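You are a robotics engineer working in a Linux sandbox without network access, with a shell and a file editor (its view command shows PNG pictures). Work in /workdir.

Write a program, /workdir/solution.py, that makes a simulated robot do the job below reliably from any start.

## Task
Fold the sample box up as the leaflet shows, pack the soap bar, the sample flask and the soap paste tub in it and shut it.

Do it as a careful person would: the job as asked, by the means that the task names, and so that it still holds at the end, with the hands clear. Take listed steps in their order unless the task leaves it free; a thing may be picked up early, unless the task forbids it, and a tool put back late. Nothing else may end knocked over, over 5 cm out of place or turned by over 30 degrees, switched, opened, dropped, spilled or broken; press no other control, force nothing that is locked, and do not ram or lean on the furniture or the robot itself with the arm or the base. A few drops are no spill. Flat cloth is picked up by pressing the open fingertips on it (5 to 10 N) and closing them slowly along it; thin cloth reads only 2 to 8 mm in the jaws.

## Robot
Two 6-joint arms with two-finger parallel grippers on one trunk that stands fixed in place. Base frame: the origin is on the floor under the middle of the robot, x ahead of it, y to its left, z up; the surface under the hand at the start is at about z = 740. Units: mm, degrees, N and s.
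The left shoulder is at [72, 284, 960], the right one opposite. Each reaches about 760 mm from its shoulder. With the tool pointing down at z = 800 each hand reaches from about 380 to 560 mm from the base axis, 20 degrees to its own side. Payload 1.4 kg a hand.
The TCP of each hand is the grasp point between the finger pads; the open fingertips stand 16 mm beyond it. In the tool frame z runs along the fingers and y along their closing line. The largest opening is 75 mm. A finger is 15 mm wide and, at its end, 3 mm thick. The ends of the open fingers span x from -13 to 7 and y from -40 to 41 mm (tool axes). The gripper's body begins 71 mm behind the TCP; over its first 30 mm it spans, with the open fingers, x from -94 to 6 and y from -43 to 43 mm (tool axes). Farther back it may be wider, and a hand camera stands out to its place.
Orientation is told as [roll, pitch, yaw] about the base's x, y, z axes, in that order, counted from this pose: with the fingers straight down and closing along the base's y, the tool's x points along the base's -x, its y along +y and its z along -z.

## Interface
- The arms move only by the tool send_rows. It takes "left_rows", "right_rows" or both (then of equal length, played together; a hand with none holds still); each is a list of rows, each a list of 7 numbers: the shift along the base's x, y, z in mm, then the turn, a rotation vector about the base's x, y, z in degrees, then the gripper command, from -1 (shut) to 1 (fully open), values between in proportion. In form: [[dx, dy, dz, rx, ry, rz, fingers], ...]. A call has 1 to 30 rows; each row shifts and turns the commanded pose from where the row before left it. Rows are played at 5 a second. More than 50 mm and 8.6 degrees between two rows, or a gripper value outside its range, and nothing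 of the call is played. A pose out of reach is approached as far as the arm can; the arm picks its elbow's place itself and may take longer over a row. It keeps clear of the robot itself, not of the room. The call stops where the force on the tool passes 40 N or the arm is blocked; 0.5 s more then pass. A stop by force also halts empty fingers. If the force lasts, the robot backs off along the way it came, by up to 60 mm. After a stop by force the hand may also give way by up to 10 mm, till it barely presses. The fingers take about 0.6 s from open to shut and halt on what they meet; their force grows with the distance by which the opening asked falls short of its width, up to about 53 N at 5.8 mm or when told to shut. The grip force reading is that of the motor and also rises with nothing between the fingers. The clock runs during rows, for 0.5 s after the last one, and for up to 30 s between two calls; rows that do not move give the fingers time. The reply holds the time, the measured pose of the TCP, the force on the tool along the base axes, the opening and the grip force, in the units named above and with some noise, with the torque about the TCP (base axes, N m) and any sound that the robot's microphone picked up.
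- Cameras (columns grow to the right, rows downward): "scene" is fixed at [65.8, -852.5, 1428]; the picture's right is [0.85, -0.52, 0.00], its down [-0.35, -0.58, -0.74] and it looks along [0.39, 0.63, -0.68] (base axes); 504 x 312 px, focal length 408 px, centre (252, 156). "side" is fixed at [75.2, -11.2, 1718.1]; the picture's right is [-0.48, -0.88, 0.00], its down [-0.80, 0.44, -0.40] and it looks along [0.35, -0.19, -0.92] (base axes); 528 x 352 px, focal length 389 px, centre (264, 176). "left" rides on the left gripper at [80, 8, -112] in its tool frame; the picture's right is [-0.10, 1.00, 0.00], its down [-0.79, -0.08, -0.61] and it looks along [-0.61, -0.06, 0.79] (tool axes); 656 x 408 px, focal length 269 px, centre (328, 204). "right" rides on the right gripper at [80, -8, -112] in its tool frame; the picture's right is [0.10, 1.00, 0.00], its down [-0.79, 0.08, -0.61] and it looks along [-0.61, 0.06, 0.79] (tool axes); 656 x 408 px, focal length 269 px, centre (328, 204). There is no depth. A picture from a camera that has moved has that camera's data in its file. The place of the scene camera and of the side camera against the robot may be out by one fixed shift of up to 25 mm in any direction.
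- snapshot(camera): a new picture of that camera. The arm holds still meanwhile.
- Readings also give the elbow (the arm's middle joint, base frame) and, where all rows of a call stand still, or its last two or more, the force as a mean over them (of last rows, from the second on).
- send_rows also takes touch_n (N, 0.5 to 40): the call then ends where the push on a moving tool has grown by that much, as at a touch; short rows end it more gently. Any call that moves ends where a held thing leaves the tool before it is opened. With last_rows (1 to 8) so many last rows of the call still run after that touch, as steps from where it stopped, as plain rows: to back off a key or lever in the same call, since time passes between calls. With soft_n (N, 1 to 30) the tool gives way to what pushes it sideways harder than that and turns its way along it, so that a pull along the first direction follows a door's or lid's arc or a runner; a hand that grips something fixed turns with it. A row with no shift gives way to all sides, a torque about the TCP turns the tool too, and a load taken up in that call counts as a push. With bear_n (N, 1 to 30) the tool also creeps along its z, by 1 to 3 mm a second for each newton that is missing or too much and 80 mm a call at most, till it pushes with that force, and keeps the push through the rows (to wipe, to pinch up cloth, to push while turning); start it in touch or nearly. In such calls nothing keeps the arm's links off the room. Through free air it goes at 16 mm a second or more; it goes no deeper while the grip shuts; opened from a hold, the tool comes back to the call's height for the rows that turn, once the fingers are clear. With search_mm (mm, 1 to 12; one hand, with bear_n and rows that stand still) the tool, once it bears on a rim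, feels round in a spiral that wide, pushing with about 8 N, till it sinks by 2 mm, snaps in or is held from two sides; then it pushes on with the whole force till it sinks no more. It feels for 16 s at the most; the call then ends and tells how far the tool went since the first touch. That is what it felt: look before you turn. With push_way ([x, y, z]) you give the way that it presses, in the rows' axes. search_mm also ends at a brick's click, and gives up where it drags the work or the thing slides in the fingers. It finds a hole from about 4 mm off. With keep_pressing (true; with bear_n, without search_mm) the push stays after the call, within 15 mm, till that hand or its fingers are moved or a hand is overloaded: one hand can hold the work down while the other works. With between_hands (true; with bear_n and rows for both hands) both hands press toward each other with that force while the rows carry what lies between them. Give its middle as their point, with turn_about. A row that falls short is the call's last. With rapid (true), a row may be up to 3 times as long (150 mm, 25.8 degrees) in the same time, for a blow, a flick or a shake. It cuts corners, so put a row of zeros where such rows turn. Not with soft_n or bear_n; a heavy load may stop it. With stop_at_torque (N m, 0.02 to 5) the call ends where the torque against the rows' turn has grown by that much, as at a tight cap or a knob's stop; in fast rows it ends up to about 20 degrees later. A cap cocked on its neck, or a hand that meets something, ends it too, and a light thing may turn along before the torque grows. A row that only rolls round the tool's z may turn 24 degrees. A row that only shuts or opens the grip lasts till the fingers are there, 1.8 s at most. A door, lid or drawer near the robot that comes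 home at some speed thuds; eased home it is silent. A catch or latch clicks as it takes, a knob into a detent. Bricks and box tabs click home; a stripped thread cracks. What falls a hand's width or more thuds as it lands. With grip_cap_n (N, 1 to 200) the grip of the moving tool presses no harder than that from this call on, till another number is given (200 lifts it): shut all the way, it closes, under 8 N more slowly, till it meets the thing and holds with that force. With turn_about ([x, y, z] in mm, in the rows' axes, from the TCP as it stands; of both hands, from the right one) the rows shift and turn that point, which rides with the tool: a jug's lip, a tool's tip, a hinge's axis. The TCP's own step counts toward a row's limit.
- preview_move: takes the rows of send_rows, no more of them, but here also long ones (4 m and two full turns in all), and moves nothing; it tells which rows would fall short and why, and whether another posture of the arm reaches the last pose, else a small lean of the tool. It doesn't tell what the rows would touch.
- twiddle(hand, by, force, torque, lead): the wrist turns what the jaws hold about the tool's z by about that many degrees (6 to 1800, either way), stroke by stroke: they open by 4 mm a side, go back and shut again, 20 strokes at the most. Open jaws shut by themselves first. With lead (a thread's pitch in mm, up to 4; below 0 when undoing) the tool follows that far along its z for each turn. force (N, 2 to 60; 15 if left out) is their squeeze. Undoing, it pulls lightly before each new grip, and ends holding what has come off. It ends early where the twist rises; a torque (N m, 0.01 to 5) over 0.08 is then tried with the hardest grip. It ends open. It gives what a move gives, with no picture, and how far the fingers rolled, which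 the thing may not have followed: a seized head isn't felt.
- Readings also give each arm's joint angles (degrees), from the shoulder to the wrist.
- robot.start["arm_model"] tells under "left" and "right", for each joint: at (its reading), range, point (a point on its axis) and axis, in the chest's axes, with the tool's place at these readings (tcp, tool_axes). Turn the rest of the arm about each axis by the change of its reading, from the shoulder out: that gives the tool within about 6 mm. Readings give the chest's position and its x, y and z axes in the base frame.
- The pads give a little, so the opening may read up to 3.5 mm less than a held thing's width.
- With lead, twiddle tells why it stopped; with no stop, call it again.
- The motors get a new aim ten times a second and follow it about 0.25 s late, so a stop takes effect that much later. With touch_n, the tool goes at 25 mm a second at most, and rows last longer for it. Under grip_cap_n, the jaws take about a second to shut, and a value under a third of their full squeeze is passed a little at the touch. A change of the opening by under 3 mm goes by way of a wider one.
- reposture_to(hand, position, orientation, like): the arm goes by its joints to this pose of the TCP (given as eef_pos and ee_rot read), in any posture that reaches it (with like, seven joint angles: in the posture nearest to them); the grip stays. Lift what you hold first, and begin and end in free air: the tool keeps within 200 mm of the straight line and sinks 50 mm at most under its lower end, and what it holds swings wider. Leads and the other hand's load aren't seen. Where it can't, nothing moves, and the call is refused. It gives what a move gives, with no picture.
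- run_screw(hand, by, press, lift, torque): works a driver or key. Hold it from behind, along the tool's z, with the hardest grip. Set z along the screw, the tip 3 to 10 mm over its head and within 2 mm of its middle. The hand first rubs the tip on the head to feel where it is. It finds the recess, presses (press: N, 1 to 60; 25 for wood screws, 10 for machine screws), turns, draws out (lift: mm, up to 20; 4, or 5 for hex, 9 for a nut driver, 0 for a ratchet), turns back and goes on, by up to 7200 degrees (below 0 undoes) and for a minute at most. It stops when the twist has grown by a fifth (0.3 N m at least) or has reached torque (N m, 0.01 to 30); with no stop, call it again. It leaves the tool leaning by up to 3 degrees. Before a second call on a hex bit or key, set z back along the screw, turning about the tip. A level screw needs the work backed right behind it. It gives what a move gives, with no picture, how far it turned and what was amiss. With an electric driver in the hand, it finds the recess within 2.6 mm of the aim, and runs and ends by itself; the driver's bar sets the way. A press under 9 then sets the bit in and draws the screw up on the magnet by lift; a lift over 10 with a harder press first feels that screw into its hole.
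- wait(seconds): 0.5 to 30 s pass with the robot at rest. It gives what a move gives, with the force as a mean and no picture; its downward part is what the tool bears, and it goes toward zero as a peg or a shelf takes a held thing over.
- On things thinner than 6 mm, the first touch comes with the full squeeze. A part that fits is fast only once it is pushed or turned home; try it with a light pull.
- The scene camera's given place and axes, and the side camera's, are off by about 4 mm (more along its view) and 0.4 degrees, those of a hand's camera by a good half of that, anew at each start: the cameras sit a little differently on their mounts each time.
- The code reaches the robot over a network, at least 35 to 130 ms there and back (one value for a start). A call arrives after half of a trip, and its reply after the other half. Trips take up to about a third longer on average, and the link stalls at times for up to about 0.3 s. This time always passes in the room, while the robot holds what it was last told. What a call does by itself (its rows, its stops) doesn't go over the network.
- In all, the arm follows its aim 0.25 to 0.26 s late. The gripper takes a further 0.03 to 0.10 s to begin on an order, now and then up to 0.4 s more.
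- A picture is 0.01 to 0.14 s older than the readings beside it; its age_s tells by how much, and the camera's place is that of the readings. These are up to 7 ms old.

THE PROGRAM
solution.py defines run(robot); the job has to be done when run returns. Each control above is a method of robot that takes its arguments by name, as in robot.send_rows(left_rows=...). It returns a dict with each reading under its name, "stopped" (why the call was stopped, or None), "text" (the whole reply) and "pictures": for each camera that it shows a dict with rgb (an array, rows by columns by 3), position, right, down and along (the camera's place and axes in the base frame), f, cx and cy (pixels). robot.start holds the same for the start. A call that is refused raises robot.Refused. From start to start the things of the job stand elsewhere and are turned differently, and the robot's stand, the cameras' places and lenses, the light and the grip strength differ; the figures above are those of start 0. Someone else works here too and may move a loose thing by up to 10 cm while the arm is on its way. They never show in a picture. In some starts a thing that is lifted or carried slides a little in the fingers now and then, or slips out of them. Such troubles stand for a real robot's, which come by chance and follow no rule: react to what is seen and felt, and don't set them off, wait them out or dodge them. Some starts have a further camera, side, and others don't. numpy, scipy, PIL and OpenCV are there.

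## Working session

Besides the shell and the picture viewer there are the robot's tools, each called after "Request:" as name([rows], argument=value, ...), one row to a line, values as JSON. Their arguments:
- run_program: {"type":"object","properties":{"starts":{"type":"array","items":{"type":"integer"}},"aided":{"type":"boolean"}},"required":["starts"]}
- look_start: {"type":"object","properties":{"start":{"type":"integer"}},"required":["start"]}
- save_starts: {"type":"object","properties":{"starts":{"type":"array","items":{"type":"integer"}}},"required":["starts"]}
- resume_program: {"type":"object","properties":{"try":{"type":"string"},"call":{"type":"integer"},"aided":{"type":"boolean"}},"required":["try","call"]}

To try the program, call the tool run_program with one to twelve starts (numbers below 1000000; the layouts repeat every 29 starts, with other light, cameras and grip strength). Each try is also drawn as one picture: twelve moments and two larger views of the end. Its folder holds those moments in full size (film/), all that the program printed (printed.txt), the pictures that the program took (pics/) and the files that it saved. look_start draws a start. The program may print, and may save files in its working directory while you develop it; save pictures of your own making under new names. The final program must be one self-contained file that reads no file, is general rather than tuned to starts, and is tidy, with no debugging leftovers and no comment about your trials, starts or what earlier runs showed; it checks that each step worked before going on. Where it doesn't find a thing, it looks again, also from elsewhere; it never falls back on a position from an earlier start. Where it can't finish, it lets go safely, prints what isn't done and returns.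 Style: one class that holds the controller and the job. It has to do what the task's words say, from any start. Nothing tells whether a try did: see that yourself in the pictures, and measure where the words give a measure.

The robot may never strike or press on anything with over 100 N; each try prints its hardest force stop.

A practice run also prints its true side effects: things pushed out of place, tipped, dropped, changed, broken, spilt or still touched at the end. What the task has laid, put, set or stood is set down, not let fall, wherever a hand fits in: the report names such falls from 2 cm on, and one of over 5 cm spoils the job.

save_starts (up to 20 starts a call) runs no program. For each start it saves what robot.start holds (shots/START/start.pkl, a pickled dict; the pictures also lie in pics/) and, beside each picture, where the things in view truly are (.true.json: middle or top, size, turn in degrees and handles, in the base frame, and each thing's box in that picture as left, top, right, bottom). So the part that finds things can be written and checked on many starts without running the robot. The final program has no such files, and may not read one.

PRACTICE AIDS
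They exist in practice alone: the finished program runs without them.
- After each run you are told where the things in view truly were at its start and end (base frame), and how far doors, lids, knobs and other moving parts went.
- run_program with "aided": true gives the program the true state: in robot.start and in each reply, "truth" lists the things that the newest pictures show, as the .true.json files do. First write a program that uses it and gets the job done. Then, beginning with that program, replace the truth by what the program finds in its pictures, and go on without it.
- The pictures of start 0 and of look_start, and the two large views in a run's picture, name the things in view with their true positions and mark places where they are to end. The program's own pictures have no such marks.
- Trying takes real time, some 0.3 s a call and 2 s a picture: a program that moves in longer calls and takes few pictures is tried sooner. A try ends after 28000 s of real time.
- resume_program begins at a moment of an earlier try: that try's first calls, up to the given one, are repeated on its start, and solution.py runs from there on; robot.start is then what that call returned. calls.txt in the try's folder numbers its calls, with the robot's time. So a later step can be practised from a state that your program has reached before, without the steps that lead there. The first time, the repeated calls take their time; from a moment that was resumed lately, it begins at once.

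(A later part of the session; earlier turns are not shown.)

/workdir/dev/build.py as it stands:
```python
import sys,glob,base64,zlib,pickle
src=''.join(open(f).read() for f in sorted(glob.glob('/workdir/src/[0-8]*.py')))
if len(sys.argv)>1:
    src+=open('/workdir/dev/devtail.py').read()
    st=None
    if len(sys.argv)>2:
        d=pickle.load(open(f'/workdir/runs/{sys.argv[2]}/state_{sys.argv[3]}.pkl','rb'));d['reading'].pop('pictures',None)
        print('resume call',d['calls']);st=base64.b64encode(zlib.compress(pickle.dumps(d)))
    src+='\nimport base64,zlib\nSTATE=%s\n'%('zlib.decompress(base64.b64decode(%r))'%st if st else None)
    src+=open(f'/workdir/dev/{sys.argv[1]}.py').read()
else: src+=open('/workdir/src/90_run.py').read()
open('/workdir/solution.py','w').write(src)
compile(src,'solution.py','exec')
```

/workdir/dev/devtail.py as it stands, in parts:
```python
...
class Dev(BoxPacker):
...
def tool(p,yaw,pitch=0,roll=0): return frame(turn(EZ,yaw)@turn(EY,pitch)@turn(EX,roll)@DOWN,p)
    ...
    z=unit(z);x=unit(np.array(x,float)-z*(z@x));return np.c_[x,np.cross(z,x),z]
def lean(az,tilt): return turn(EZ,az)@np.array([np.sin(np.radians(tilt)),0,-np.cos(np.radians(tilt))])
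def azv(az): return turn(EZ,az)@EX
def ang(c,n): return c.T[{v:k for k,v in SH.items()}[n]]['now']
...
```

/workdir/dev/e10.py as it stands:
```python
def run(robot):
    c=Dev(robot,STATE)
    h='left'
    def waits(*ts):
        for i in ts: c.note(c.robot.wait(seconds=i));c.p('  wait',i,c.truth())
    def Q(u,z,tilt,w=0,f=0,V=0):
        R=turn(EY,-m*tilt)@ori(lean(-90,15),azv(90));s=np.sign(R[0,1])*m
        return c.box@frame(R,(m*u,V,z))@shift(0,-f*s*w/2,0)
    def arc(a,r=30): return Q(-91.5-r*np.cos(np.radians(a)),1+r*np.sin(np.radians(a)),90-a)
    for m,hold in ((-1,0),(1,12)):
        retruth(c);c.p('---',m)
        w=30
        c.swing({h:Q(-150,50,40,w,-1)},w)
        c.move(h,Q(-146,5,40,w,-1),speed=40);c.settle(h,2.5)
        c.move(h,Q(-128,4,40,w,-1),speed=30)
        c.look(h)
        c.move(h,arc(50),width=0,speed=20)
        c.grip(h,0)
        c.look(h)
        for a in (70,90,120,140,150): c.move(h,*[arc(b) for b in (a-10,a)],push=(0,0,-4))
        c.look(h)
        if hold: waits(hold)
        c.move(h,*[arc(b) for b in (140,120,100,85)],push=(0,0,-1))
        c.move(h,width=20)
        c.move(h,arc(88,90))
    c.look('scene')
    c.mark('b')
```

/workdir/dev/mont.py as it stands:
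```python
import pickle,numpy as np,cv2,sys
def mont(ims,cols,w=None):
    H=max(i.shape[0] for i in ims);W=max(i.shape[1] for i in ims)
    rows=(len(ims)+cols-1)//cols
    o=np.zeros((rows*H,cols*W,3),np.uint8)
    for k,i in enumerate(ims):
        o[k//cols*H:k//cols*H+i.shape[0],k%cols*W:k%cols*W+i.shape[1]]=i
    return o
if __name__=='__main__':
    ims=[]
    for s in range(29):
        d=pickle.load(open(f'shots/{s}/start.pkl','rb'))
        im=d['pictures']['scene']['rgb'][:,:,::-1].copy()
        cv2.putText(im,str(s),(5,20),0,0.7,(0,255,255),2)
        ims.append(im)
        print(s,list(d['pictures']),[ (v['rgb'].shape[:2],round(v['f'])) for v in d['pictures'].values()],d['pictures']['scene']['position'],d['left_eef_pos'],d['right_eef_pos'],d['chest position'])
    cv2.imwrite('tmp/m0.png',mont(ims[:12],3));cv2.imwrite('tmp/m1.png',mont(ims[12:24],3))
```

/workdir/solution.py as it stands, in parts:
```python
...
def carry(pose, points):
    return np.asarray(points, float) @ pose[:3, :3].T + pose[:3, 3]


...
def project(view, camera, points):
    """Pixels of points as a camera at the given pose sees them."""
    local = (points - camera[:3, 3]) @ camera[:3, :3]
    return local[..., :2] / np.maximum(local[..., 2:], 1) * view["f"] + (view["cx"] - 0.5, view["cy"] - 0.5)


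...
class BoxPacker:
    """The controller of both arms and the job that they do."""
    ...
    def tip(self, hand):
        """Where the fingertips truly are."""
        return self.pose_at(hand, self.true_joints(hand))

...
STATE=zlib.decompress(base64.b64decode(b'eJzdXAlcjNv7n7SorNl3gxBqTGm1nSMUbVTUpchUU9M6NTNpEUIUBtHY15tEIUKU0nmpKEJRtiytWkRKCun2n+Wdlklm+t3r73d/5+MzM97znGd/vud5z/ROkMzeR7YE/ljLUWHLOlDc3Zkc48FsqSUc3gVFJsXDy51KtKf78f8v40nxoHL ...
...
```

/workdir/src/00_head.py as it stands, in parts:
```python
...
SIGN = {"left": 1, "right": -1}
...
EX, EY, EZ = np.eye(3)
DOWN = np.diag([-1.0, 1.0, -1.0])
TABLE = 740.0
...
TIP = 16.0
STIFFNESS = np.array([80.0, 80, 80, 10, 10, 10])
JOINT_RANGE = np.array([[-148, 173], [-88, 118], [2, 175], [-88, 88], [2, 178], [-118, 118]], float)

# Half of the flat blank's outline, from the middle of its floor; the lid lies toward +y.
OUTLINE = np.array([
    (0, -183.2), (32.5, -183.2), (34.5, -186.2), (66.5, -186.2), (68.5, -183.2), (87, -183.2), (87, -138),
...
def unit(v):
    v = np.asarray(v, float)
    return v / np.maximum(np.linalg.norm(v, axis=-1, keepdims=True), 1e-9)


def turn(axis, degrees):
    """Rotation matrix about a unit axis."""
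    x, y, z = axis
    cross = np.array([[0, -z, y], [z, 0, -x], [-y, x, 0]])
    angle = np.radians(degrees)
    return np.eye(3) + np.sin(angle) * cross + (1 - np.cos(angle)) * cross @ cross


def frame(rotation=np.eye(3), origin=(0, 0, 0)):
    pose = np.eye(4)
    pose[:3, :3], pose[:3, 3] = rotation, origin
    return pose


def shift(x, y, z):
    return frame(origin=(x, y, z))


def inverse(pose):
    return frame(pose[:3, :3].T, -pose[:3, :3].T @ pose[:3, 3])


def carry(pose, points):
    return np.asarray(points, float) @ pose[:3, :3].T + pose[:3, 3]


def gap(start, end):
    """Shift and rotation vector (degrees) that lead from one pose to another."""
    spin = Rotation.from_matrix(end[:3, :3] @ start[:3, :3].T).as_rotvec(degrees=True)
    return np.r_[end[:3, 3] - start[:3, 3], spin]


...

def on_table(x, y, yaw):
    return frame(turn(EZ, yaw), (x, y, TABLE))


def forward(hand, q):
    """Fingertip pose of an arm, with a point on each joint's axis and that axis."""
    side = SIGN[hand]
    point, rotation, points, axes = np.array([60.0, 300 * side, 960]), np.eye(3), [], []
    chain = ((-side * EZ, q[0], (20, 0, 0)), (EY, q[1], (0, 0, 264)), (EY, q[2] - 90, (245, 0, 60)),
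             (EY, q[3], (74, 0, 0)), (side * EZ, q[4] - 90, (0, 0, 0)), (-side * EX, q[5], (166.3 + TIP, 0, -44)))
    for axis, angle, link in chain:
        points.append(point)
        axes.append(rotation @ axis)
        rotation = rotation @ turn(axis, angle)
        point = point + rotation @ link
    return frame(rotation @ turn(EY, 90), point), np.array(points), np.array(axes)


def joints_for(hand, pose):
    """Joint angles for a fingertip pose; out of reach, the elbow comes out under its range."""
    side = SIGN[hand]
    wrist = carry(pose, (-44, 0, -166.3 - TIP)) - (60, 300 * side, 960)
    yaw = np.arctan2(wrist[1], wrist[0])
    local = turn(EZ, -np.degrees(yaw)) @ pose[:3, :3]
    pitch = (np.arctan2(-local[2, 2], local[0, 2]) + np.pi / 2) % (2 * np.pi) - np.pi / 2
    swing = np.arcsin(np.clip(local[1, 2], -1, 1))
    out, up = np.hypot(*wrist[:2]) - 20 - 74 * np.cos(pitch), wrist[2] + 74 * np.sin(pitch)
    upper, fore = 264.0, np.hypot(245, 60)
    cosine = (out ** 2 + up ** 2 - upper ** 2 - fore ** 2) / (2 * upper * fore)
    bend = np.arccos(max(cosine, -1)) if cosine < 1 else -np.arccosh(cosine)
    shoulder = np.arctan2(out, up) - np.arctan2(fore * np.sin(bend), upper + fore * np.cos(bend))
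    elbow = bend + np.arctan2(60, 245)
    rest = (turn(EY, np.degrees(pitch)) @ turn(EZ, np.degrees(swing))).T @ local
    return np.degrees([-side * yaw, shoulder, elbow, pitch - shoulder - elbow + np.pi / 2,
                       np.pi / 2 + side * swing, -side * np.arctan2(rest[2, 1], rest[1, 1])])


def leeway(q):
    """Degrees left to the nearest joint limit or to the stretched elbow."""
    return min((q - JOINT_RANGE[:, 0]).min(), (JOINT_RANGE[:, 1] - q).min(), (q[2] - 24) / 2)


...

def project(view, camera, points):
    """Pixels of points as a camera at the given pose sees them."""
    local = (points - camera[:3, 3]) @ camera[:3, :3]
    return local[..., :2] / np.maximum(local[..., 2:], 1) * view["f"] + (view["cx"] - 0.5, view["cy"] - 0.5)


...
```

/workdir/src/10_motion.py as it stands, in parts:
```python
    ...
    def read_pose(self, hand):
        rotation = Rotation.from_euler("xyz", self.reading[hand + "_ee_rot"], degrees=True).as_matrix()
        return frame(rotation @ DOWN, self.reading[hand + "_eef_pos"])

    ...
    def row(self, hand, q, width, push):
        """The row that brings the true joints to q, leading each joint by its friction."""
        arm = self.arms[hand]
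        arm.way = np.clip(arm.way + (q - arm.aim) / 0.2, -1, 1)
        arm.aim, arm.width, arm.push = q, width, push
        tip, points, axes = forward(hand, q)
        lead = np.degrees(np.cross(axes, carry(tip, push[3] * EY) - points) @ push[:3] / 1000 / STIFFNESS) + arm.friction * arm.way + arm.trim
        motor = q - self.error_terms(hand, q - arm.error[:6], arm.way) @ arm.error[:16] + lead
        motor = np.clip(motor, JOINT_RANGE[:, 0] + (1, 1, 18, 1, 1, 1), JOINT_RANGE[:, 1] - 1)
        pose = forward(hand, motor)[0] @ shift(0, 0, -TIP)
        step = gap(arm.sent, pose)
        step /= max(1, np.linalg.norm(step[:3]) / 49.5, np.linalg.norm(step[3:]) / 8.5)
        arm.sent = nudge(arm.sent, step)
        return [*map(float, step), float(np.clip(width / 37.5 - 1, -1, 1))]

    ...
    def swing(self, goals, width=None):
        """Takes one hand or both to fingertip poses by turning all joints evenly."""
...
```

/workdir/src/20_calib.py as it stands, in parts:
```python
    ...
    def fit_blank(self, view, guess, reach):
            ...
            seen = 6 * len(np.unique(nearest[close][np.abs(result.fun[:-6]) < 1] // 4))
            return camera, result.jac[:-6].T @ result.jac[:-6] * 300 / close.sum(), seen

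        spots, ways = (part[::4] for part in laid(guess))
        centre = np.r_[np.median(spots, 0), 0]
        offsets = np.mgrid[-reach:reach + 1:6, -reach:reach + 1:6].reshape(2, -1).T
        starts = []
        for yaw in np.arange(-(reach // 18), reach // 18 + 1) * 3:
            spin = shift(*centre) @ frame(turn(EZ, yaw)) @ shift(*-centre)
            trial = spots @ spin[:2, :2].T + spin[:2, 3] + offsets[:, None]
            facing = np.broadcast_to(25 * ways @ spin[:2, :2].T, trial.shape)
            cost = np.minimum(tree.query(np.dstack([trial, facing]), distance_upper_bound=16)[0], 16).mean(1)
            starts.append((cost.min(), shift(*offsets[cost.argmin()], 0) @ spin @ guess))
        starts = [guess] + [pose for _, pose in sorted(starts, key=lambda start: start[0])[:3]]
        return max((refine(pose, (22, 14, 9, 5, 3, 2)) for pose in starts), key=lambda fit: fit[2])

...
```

```bash
cd /workdir && dev/l | cut -c1-750; cat > dev/a7.py <<'EOF'
import sys,glob,pickle,os;sys.path.insert(0,'/workdir');sys.path.insert(0,'/workdir/dev')
from solution import *
from mont import mont
d=glob.glob('/workdir/runs/024*')[0]
ims=[]
for f in sorted(glob.glob(d+'/v*.pkl')):
    v=pickle.load(open(f,'rb'));c=BoxPacker.__new__(BoxPacker);c.arms=v['arms'];c.reading=v['reading']
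    T=c.tip('right');im=(255*(v['rgb'][:,:,::-1]/255.)**.6).astype('uint8');S=2
    im=cv2.resize(im,None,fx=S,fy=S,interpolation=cv2.INTER_CUBIC)
    al=T[:3,:3].T@v['pose'][:3,2];k=np.abs(al).argmax()
    def line(a,b,col):
        p=(project(v,v['pose'],carry(T,[a,b]))+.5)*S;cv2.line(im,tuple(p[0].astype(int)),tuple(p[1].astype(int)),col,1)
    if k==1:
        for x in range(-140,121,20): line((x,0,0),(x,0,-300),(0,0,255) if x%100==0 else (0,200,0))
        for z in range(0,-301,-20): line((-140,0,z),(120,0,z),(0,0,255) if z%100==0 else (0,200,0))
    elif k==0:
        for x in range(-100,101,20): line((-44,x,0),(-44,x,-300),(0,0,255) if x%100==0 else (0,200,0))
        for z in range(0,-301,-20): line((-44,-100,z),(-44,100,z),(0,0,255) if z%100==0 else (0,200,0))
    else:
        for x in range(-120,121,20): line((x,-100,-100),(x,100,-100),(0,0,255) if x%100==0 else (0,200,0))
        for z in range(-100,101,20): line((-120,z,-100),(120,z,-100),(0,0,255) if z%100==0 else (0,200,0))
    ims.append(im[::-1,::-1][110:690,400:920].copy())
cv2.imwrite('/workdir/tmp/m.png',mont(ims,3))
EOF
python3 dev/a7.py
```

```text
/workdir/runs/024_start7
24 46.5 L aim[ -82 -115  251] e[-0.9  2.4 -3.9] F[ 1  7 -1] w75  box(360 25 741 y54 t0)
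25 48.3 R aim[-258 -191  120] e[-0.8  5.1 -5.2] F[-1 -1  1] w75  box(360 25 741 y54 t0)
26 look left box(360 25 741 y54 t0)
27 51.8 R aim[-267 -252  120] e[-0.8  5.5 -8.8] F[-2  2  0] w0  box(360 25 741 y54 t0)
28 look left box(360 25 741 y54 t0)
29 53.3 R aim[-267 -252  120] e[-0.2  5.3 -8.8] F[-3  2  0] w75  box(360 25 741 y54 t0)
30 look left box(360 25 741 y54 t0)
31 59.2 R aim[-196 -200  120] e[-0.6  6.4 -8.2] F[0 1 0] w0  box(360 25 741 y54 t0)
32 look left box(360 25 741 y54 t0)
!! leeway right -60 [ -13.1   47.5   90.8  131.    13.  -178.2]
```

View /workdir/tmp/m.png

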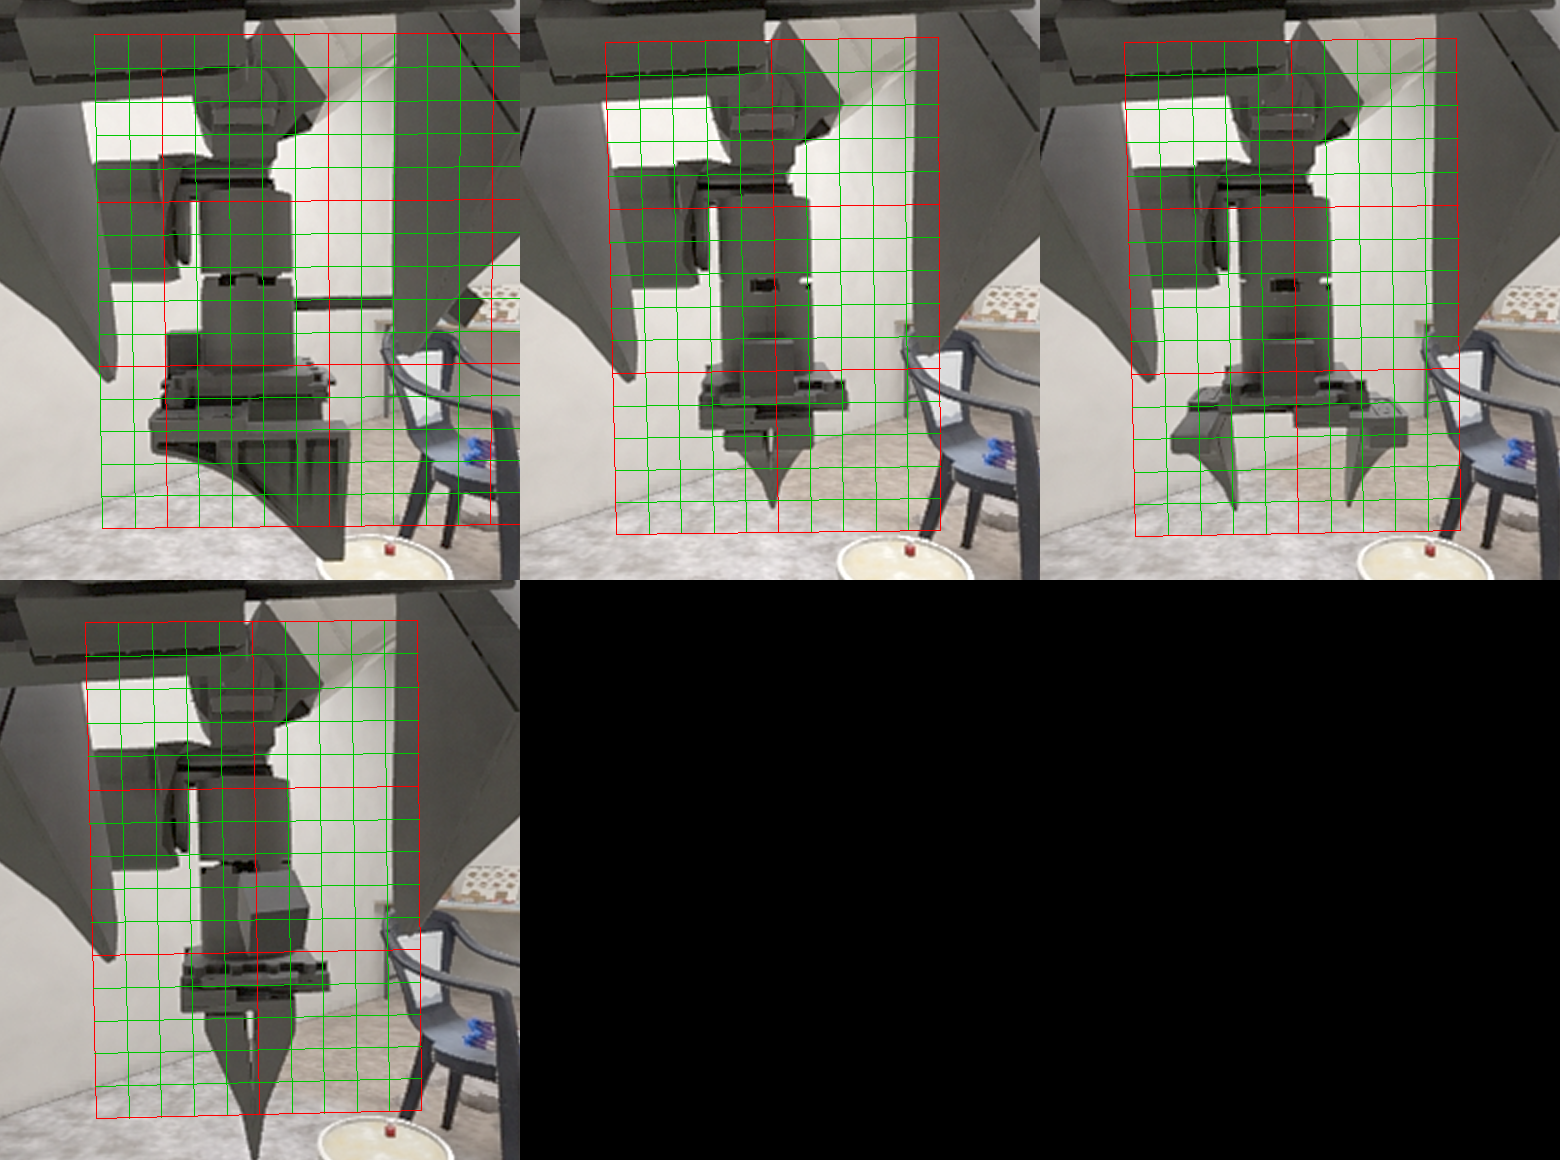

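```bash
cd /workdir
cat > dev/e11.py <<'EOF'
def run(robot):
    c=Dev(robot,STATE)
    h='left';rng=np.random.default_rng(0);out=[]
    c.swing({h:tool((400,100,850),-20)},0)
    cur=c.arms[h].sent
    while len(out)<160:
        y=rng.uniform(-150,250);az=np.degrees(np.arctan2(y-300,200))
        goal=tool((330,y,rng.uniform(745,790)),az,rng.uniform(-45,10),rng.uniform(-60,60))@frame(turn(EZ,rng.uniform(-100,100)))
        if min(leeway(joints_for(h,shift(-d,0,0)@goal)) for d in (0,70,145))<5: continue
        rows=[[*map(float,gap(cur,goal@shift(0,0,-TIP))),-1]]+[[-5,0,0,0,0,0,-1]]*29
        r=c.robot.preview_move(left_rows=rows);out.append((goal,r['text']))
        if len(out)<5: c.p({k:v for k,v in r.items() if k not in('truth','pictures')})
    pickle.dump(out,open('probe.pkl','wb'))
EOF
python3 dev/build.py e11 020_start7 cal
```

```text
resume call 23
```

Request:
resume_program(try="020_start7", call=23)

```text
start 7: the program ran to its end; ended at 58 s after 161 calls; force stops 0; side effects: none; picture: runs/025_start7/film.png
truly, at the start (base frame, mm): sample box middle [360.0, 25.0, 741.0], turned 54.0 degrees; soap bar middle [569.0, -195.0, 751.0], turned 43.0 degrees; sample box inside top [359.0, 26.0, 743.0], turned 54.0 degrees; sample flask middle [681.0, -124.0, 750.0], turned -165.0 degrees; soap paste tub middle [586.0, -77.0, 750.0], turned 100.0 degrees; sample box back wall middle [274.0, 87.0, 741.0], turned to -0.0 degrees (shut 90.0, open 0.0); sample box lid middle [192.0, 146.0, 741.0], turned to 0.0 degrees (shut 90.0, open 0.0); sample box left front ear middle [379.0, -132.0, 741.0], turned to -0.0 degrees (shut 90.0, open 0.0); sample box left back ear middle [206.0, -7.0, 741.0], turned to 0.0 degrees (shut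 90.0, open 0.0); sample box right back ear middle [343.0, 181.0, 741.0], turned to 0.0 degrees (shut 90.0, open 0.0); sample box left lid wing middle [128.0, 63.0, 741.0], turned to 0.0 degrees (shut 90.0, open 0.0); sample box right lid wing middle [252.0, 234.0, 741.0], turned to 0.0 degrees (shut 90.0, open 0.0); sample box left side middle [292.0, -69.0, 741.0], turned to 0.0 degrees (shut 90.0, open 0.0); sample box right side middle [428.0, 119.0, 741.0], turned to 0.0 degrees (shut 90.0, open 0.0); sample box lid flap middle [114.0, 203.0, 741.0], turned to 0.0 degrees (shut 90.0, open 0.0); sample box front wall middle [446.0, -38.0, 741.0], turned to -0.0 degrees (shut 90.0, open 0.0)
truly, at the end (base frame, mm): sample box middle [360.0, 25.0, 741.0], turned 54.0 degrees; soap bar middle [569.0, -195.0, 751.0], turned 43.0 degrees; sample box inside top [359.0, 26.0, 743.0], turned 54.0 degrees; sample flask middle [681.0, -124.0, 750.0], turned -165.0 degrees; soap paste tub middle [586.0, -77.0, 750.0], turned 100.0 degrees; sample box right side middle [428.0, 119.0, 741.0], turned to 0.0 degrees (shut 90.0, open 0.0); sample box right back ear middle [343.0, 181.0, 741.0], turned to 0.0 degrees (shut 90.0, open 0.0); sample box right front ear middle [515.0, 55.0, 741.0], turned to -0.0 degrees (shut 90.0, open 0.0); sample box back wall middle [274.0, 87.0, 741.0], turned to -0.0 degrees (shut 90.0, open 0.0); sample box front wall middle [446.0, -38.0, 741.0], turned to -0.0 degrees (shut 90.0, open 0.0); sample box wall top middle [469.0, -54.0, 741.0], turned to -0.0 degrees (shut 90.0, open 0.0); sample box inner wall middle [491.0, -70.0, 741.0], turned to -0.0 degrees (shut 90.0, open 0.0); box folding leaflet middle [533.0, 297.0, 873.0], turned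 -44.0 degrees; sample box right lid wing middle [252.0, 234.0, 741.0], turned to 0.0 degrees (shut 90.0, open 0.0); sample box left side middle [292.0, -69.0, 741.0], turned to 0.0 degrees (shut 90.0, open 0.0); sample box lid middle [192.0, 146.0, 741.0], turned to 0.0 degrees (shut 90.0, open 0.0)
truly, parts that move: sample box back wall turns from 90 (shut) to 0 (open) degrees: -0 at the start, -0 to -0 on the way, -0 at the end; sample box lid turns from 90 (shut) to 0 (open) degrees: 0 at the start, 0 to 0 on the way, 0 at the end; sample box left front ear turns from 90 (shut) to 0 (open) degrees: -0 at the start, -0 to -0 on the way, -0 at the end; sample box left back ear turns from 90 (shut) to 0 (open) degrees: 0 at the start, 0 to 0 on the way, 0 at the end; sample box right back ear turns from 90 (shut) to 0 (open) degrees: 0 at the start, 0 to 0 on the way, 0 at the end; sample box left lid wing turns from 90 (shut) to 0 (open) degrees: 0 at the start, 0 to 0 on the way, 0 at the end; sample box right lid wing turns from 90 (shut) to 0 (open) degrees: 0 at the start, 0 to 0 on the way, 0 at the end; sample box left side turns from 90 (shut) to 0 (open) degrees: 0 at the start, 0 to 0 on the way, 0 at the end
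```

```bash
cd /workdir && dev/l | cut -c1-750
```

```text
/workdir/runs/025_start7
24 45.5 L aim[ 90  11 110] e[-2.6  1.1 -2. ] F[0 6 0] w0  box(360 25 741 y54 t0)
{'stopped': None, 'text': "left hand would fall short: row 19, 20, 21, 22, 23, 24, 25, 26, 27, 28, 29, 30 (row 19: the arm would meet the robot's body; short by 4.0 mm and 0.0 degrees; no clear posture reaches the last pose from here)", 'left hand would fall short': "row 19, 20, 21, 22, 23, 24, 25, 26, 27, 28, 29, 30 (row 19: the arm would meet the robot's body; short by 4.0 mm and 0.0 degrees; no clear posture reaches the last pose from here)"}
{'stopped': None, 'text': 'every row is in reach', 'every row is in reach': ''}
{'stopped': None, 'text': 'every row is in reach', 'every row is in reach': ''}
{'stopped': None, 'text': "left hand would fall short: row 21, 22, 23, 24, 25, 26, 27, 28, 29, 30 (row 21: the arm would meet the robot's body; short by 5.0 mm and 0.0 degrees; no clear posture reaches the last pose from here)", 'left hand would fall short': "row 21, 22, 23, 24, 25, 26, 27, 28, 29, 30 (row 21: the arm would meet the robot's body; short by 5.0 mm and 0.0 degrees; no clear posture reaches the last pose from here)"}
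```

```bash
cd /workdir && python3 - <<'EOF'
s=open('src/00_head.py').read()
a=s.index("def turn(");b=s.index("def gap(")
s=s[:a]+'''def turn(axis, degrees):
    """Pose, or poses, turned about a unit axis through the origin."""
    x, y, z = axis
    cross = np.array([[0, -z, y, 0], [z, 0, -x, 0], [-y, x, 0, 0], [0, 0, 0, 0]])
    angle = np.radians(np.asarray(degrees, float))[..., None, None]
    return np.eye(4) + np.sin(angle) * cross + (1 - np.cos(angle)) * (cross @ cross)


def frame(rotation=np.eye(3), origin=(0, 0, 0)):
    pose = np.eye(4)
    pose[:3, :3], pose[:3, 3] = rotation[:3, :3], origin
    return pose


def shift(x, y, z):
    return frame(origin=(x, y, z))


def inverse(pose):
    return np.linalg.inv(pose)


def carry(pose, points):
    """A point or a row of points, taken along by a pose or by each of many poses."""
    points = np.asarray(points, float)
    origin = pose[..., :3, 3] if points.ndim == 1 else pose[..., None, :3, 3]
    return points @ np.swapaxes(pose[..., :3, :3], -1, -2) + origin


'''+s[b:]
s=s.replace("np.linalg.norm(step[3:])\n    return frame(turn(unit(step[3:]), angle) @ pose[:3, :3], pose[:3, 3] + step[:3])","np.linalg.norm(step[3:])\n    return frame(turn(unit(step[3:]), angle) @ pose, pose[:3, 3] + step[:3])")
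a=s.index("def on_table(");b=s.index("def project(")
s=s[:a]+'''def on_table(x, y, yaw):
    pose = turn(EZ, yaw)
    pose[..., 0, 3], pose[..., 1, 3], pose[..., 2, 3] = x, y, TABLE
    return pose


def joint_axes(hand):
    return -SIGN[hand] * EZ, EY, EY, EY, SIGN[hand] * EZ, -SIGN[hand] * EX


def links(hand, q):
    """Poses of an arm's six links, each from its joint, and last that of the fingertips."""
    pose, poses = shift(60, 300 * SIGN[hand], 960), []
    for axis, angle, link in zip(joint_axes(hand), np.moveaxis(q - (0, 0, 90, 0, 90, 0), -1, 0), LINKS):
        poses.append(pose @ turn(axis, angle))
        pose = poses[-1] @ shift(*link)
    return poses + [pose @ turn(EY, 90)]


def forward(hand, q):
    return links(hand, q)[-1]


def joints_for(hand, pose):
    """Joint angles for fingertip poses; out of reach, the elbow comes out under its range."""
    side = SIGN[hand]
    x, y, z = np.moveaxis(carry(pose, (-44, 0, -166.3 - TIP)) - (60, 300 * side, 960), -1, 0)
    yaw = np.arctan2(y, x)
    local = turn(EZ, -np.degrees(yaw)) @ pose
    pitch = (np.arctan2(-local[..., 2, 2], local[..., 0, 2]) + np.pi / 2) % (2 * np.pi) - np.pi / 2
    swing = np.arcsin(np.clip(local[..., 1, 2], -1, 1))
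    out, up = np.hypot(x, y) - 20 - 74 * np.cos(pitch), z + 74 * np.sin(pitch)
    upper, fore = 264.0, np.hypot(245, 60)
    cosine = (out ** 2 + up ** 2 - upper ** 2 - fore ** 2) / (2 * upper * fore)
    bend = np.arccos(np.clip(cosine, -1, 1)) - np.arccosh(np.maximum(cosine, 1))
    shoulder = np.arctan2(out, up) - np.arctan2(fore * np.sin(bend), upper + fore * np.cos(bend))
    elbow = bend + np.arctan2(60, 245)
    rest = turn(EZ, -np.degrees(swing)) @ turn(EY, -np.degrees(pitch)) @ local
    return np.degrees(np.stack([-side * yaw, shoulder, elbow, pitch - shoulder - elbow + np.pi / 2,
                                np.pi / 2 + side * swing, -side * np.arctan2(rest[..., 2, 1], rest[..., 1, 1])], -1))


def leeway(q):
    """Degrees left to the nearest joint limit or to the stretched elbow."""
    return np.minimum(np.minimum(q - JOINT_RANGE[:, 0], JOINT_RANGE[:, 1] - q).min(-1), (q[..., 2] - 24) / 2)


def joint_torque(hand, poses, point, force):
    """Torque in N m on each joint from a force at a point."""
    axes = [pose[:3, :3] @ axis for pose, axis in zip(poses, joint_axes(hand))]
    return np.cross(axes, point - np.array(poses[:6])[:, :3, 3]) @ force / 1000


def weight_torque(hand, q):
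    """Rough torque of the arm's own weight on each joint."""
    poses = links(hand, q)
    points = np.array(poses)[:, :3, 3]
    centres = (points[1] + points[2]) / 2, (points[2] + points[3]) / 2, points[4], points[4] + 70 * poses[6][:3, 2]
    return sum(joint_torque(hand, poses, centre, -weight * EZ) * (np.arange(6) <= link)
               for link, centre, weight in zip((1, 2, 3, 4), centres, (13.7, 9.8, 7.8, 6.9)))


def hand_balls(tip, width):
    """Balls (centre, radius) that cover a gripper and its camera, but for the ends of the fingers."""
    fingers = [(x, side * (width / 2 + y), z, r) for side in (1, -1) for x, y, z, r in FINGER_BALLS]
    balls = np.r_[fingers, HAND_BALLS]
    return carry(tip, balls[:, :3]), balls[:, 3]


def arm_balls(hand, q, width):
    poses = links(hand, q)
    parts = [hand_balls(poses[6], width)] + [(carry(poses[link], balls[:, :3]), balls[:, 3]) for link, balls in ARM_BALLS.items()]
    return np.concatenate([centres for centres, _ in parts], -2), np.concatenate([radii for _, radii in parts])


def block_distance(points, block):
    """Distance of points from a block, given as its pose with its lowest and highest corner."""
    pose, low, high = block
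    local = (points - pose[:3, 3]) @ pose[:3, :3]
    beyond = np.maximum(low - local, local - high)
    return np.linalg.norm(np.maximum(beyond, 0), axis=-1) + np.minimum(beyond.max(-1), 0)


'''+s[b:]
s=s.replace("DOWN = np.diag([-1.0, 1.0, -1.0])","DOWN = np.diag([-1.0, 1.0, -1.0, 1.0])")
s=s.replace("""
# Half of the flat""","""LINKS = ((20, 0, 0), (0, 0, 264), (245, 0, 60), (74, 0, 0), (0, 0, 0), (166.3 + TIP, 0, -44))
CHEST = (np.eye(4), (-40, -440, 800), (160, 440, 860))
FINGER_BALLS = ((-6, 12, -66, 13), (-45, 12, -68, 12), (-84, 12, -78, 12), (-2, 6, -38, 8), (-24, 5, -38, 7))
HAND_BALLS = np.array([(x, y, -89, 14) for x in (-11, -47, -83) for y in (-32, 0, 32)]
                      + [(-44, 0, z, 30) for z in (-120, -150, -182)] + [(30, 0, -137, 12), (84, 0, -134, 22)], float)
ARM_BALLS = {1: np.array([(0, 0, z, 42) for z in (140, 200, 264)], float),
             2: np.array([(x, 0, 60, 36) for x in (60, 110, 155, 200, 245)], float),
             3: np.array([(74, 0, 72, 40), (35, 0, 25, 32)], float)}

# Half of the flat""")
open('src/00_head.py','w').write(s)

s=open('src/10_motion.py').read()
s=s.replace("frame(rotation @ DOWN, self.reading[hand + \"_eef_pos\"])","frame(rotation, self.reading[hand + \"_eef_pos\"]) @ DOWN")
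s=s.replace("""        tip, points, axes = forward(hand, q)
        lead = np.degrees(np.cross(axes, carry(tip, push[3] * EY) - points) @ push[:3] / 1000 / STIFFNESS) + arm.friction * arm.way + arm.trim
""","""        poses = links(hand, q)
        torque = joint_torque(hand, poses, carry(poses[6], push[3] * EY), push[:3])
        lead = np.degrees(torque / STIFFNESS) + arm.friction * arm.way + arm.trim
""")
import re
s=re.sub(r"(forward\([^()]*\))\[0\]",r"\1",s)
open('src/10_motion.py','w').write(s)
s=open('src/20_calib.py').read()
s=re.sub(r"(forward\([^()]*\))\[0\]",r"\1",s).replace("frame(turn(EZ, yaw))","turn(EZ, yaw)")
open('src/20_calib.py','w').write(s)
s=open('dev/devtail.py').read()
s=s.replace("turn(EZ,az)@np.array([np.sin","turn(EZ,az)[:3,:3]@np.array([np.sin").replace("turn(EZ,az)@EX","turn(EZ,az)[:3,0]")
open('dev/devtail.py','w').write(s)
EOF
grep -n "forward(" src/*.py; python3 dev/build.py e11; cat > dev/a8.py <<'EOF'
import sys,re;sys.path.insert(0,'/workdir')
from solution import *
P=pickle.load(open('runs/025_start7/probe.pkl','rb'));R={}
for g,t in P:
    m=re.search(r"\(row (\d+): the arm would meet the robot's body; short by ([\d.]+)",t)
    if m and int(m[1])>1:
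        p=shift(-5*(int(m[1])-1)+float(m[2]),0,0)@g
        c,r=arm_balls('left',joints_for('left',p),0);d=block_distance(c,CHEST)-r
        R.setdefault(d.argmin(),[]).append(round(d.min()))
    elif not m:
        c,r=arm_balls('left',joints_for('left',shift(-145,0,0)@g),0);d=block_distance(c,CHEST)-r
        if d.min()<10: R.setdefault(-d.argmin(),[]).append(round(d.min()))
for k in sorted(R): print(k,r[abs(k)],sorted(R[k]))
EOF
python3 dev/a8.py
```

```text
src/00_head.py:107:def forward(hand, q):
src/10_motion.py:46:        return self.arms[hand].stand @ forward(hand, q)
src/10_motion.py:61:        pose = forward(hand, motor) @ shift(0, 0, -TIP)
src/10_motion.py:122:            fine = [forward(hand, part) for part in np.linspace(arm.aim, q, 6)]
src/20_calib.py:117:            read=forward(hand, q)[:3, 3],
src/20_calib.py:135:                tip = stand(errors[s.hand]) @ forward(s.hand, s.q + s.terms @ errors[s.hand][:16])
-23 22.0 [-10, -1, 1, 1, 2, 4, 8, 9, 9]
-13 14.0 [-2, 1, 4]
-12 14.0 [1, 2]
-10 14.0 [-3, -3, 0, 5, 7, 9]
7 12.0 [5]
10 14.0 [-5, -5, -4, -4, -3, -2, -2, -2, -1, 1, 2, 4]
12 14.0 [4, 5, 5, 6]
13 14.0 [-5, -5, 1, 1, 2, 7, 8]
16 14.0 [-7, -3, -3, -1, -1, 0, 0, 1, 1, 1, 2, 2, 2, 2, 2, 3, 3, 3, 4]
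19 30.0 [2, 6]
20 30.0 [0, 0, 2]
21 30.0 [-1, -1, 1, 2, 5, 8, 9, 10]
23 22.0 [-15, -14, -12, -11, -11, -11, -10, -9, -7, -7, -6, -6, -6, -6, -6, -6, -5, -5, -5, -5, -4, -4, -4, -4, -4, -4, -3, -3, -3, -3, -3, -3, -3, -3, -2, -2, -2, -2, -1, -1, -1, -1, -1, -1, 0, 0, 0, 2, 2, 3, 7, 8, 9, 11]
```

```bash
cd /workdir && ls && ls dev src runs | head -120
```

```text
dev
pics
runs
shots
solution.py
src
start0
tmp
dev:
a1.py
a2.py
a3.py
a4.py
a5.py
a6.py
a7.py
a8.py
build.py
devtail.py
e1.py
e10.py
e11.py
e2.py
e3.py
e4.py
e5.py
e6.py
e7.py
e8.py
e9.py
fing.py
fing2.py
fit0.py
geo0.py
kin.py
kin0.py
l
lib0.py
mont.py
true.pkl
v.py
z.py

runs:
003_start0
004_start0
005_start0
006_start5
006_start7
007_start7
008_start7
009_start5
010_start5
011_start5
012_start5
013_start5
014_start5
015_start5
016_start5
017_start5
018_start5
019_start5
020_start7
021_start7
022_start7
023_start7
024_start7
025_start7

src:
00_head.py
10_motion.py
20_calib.py
```

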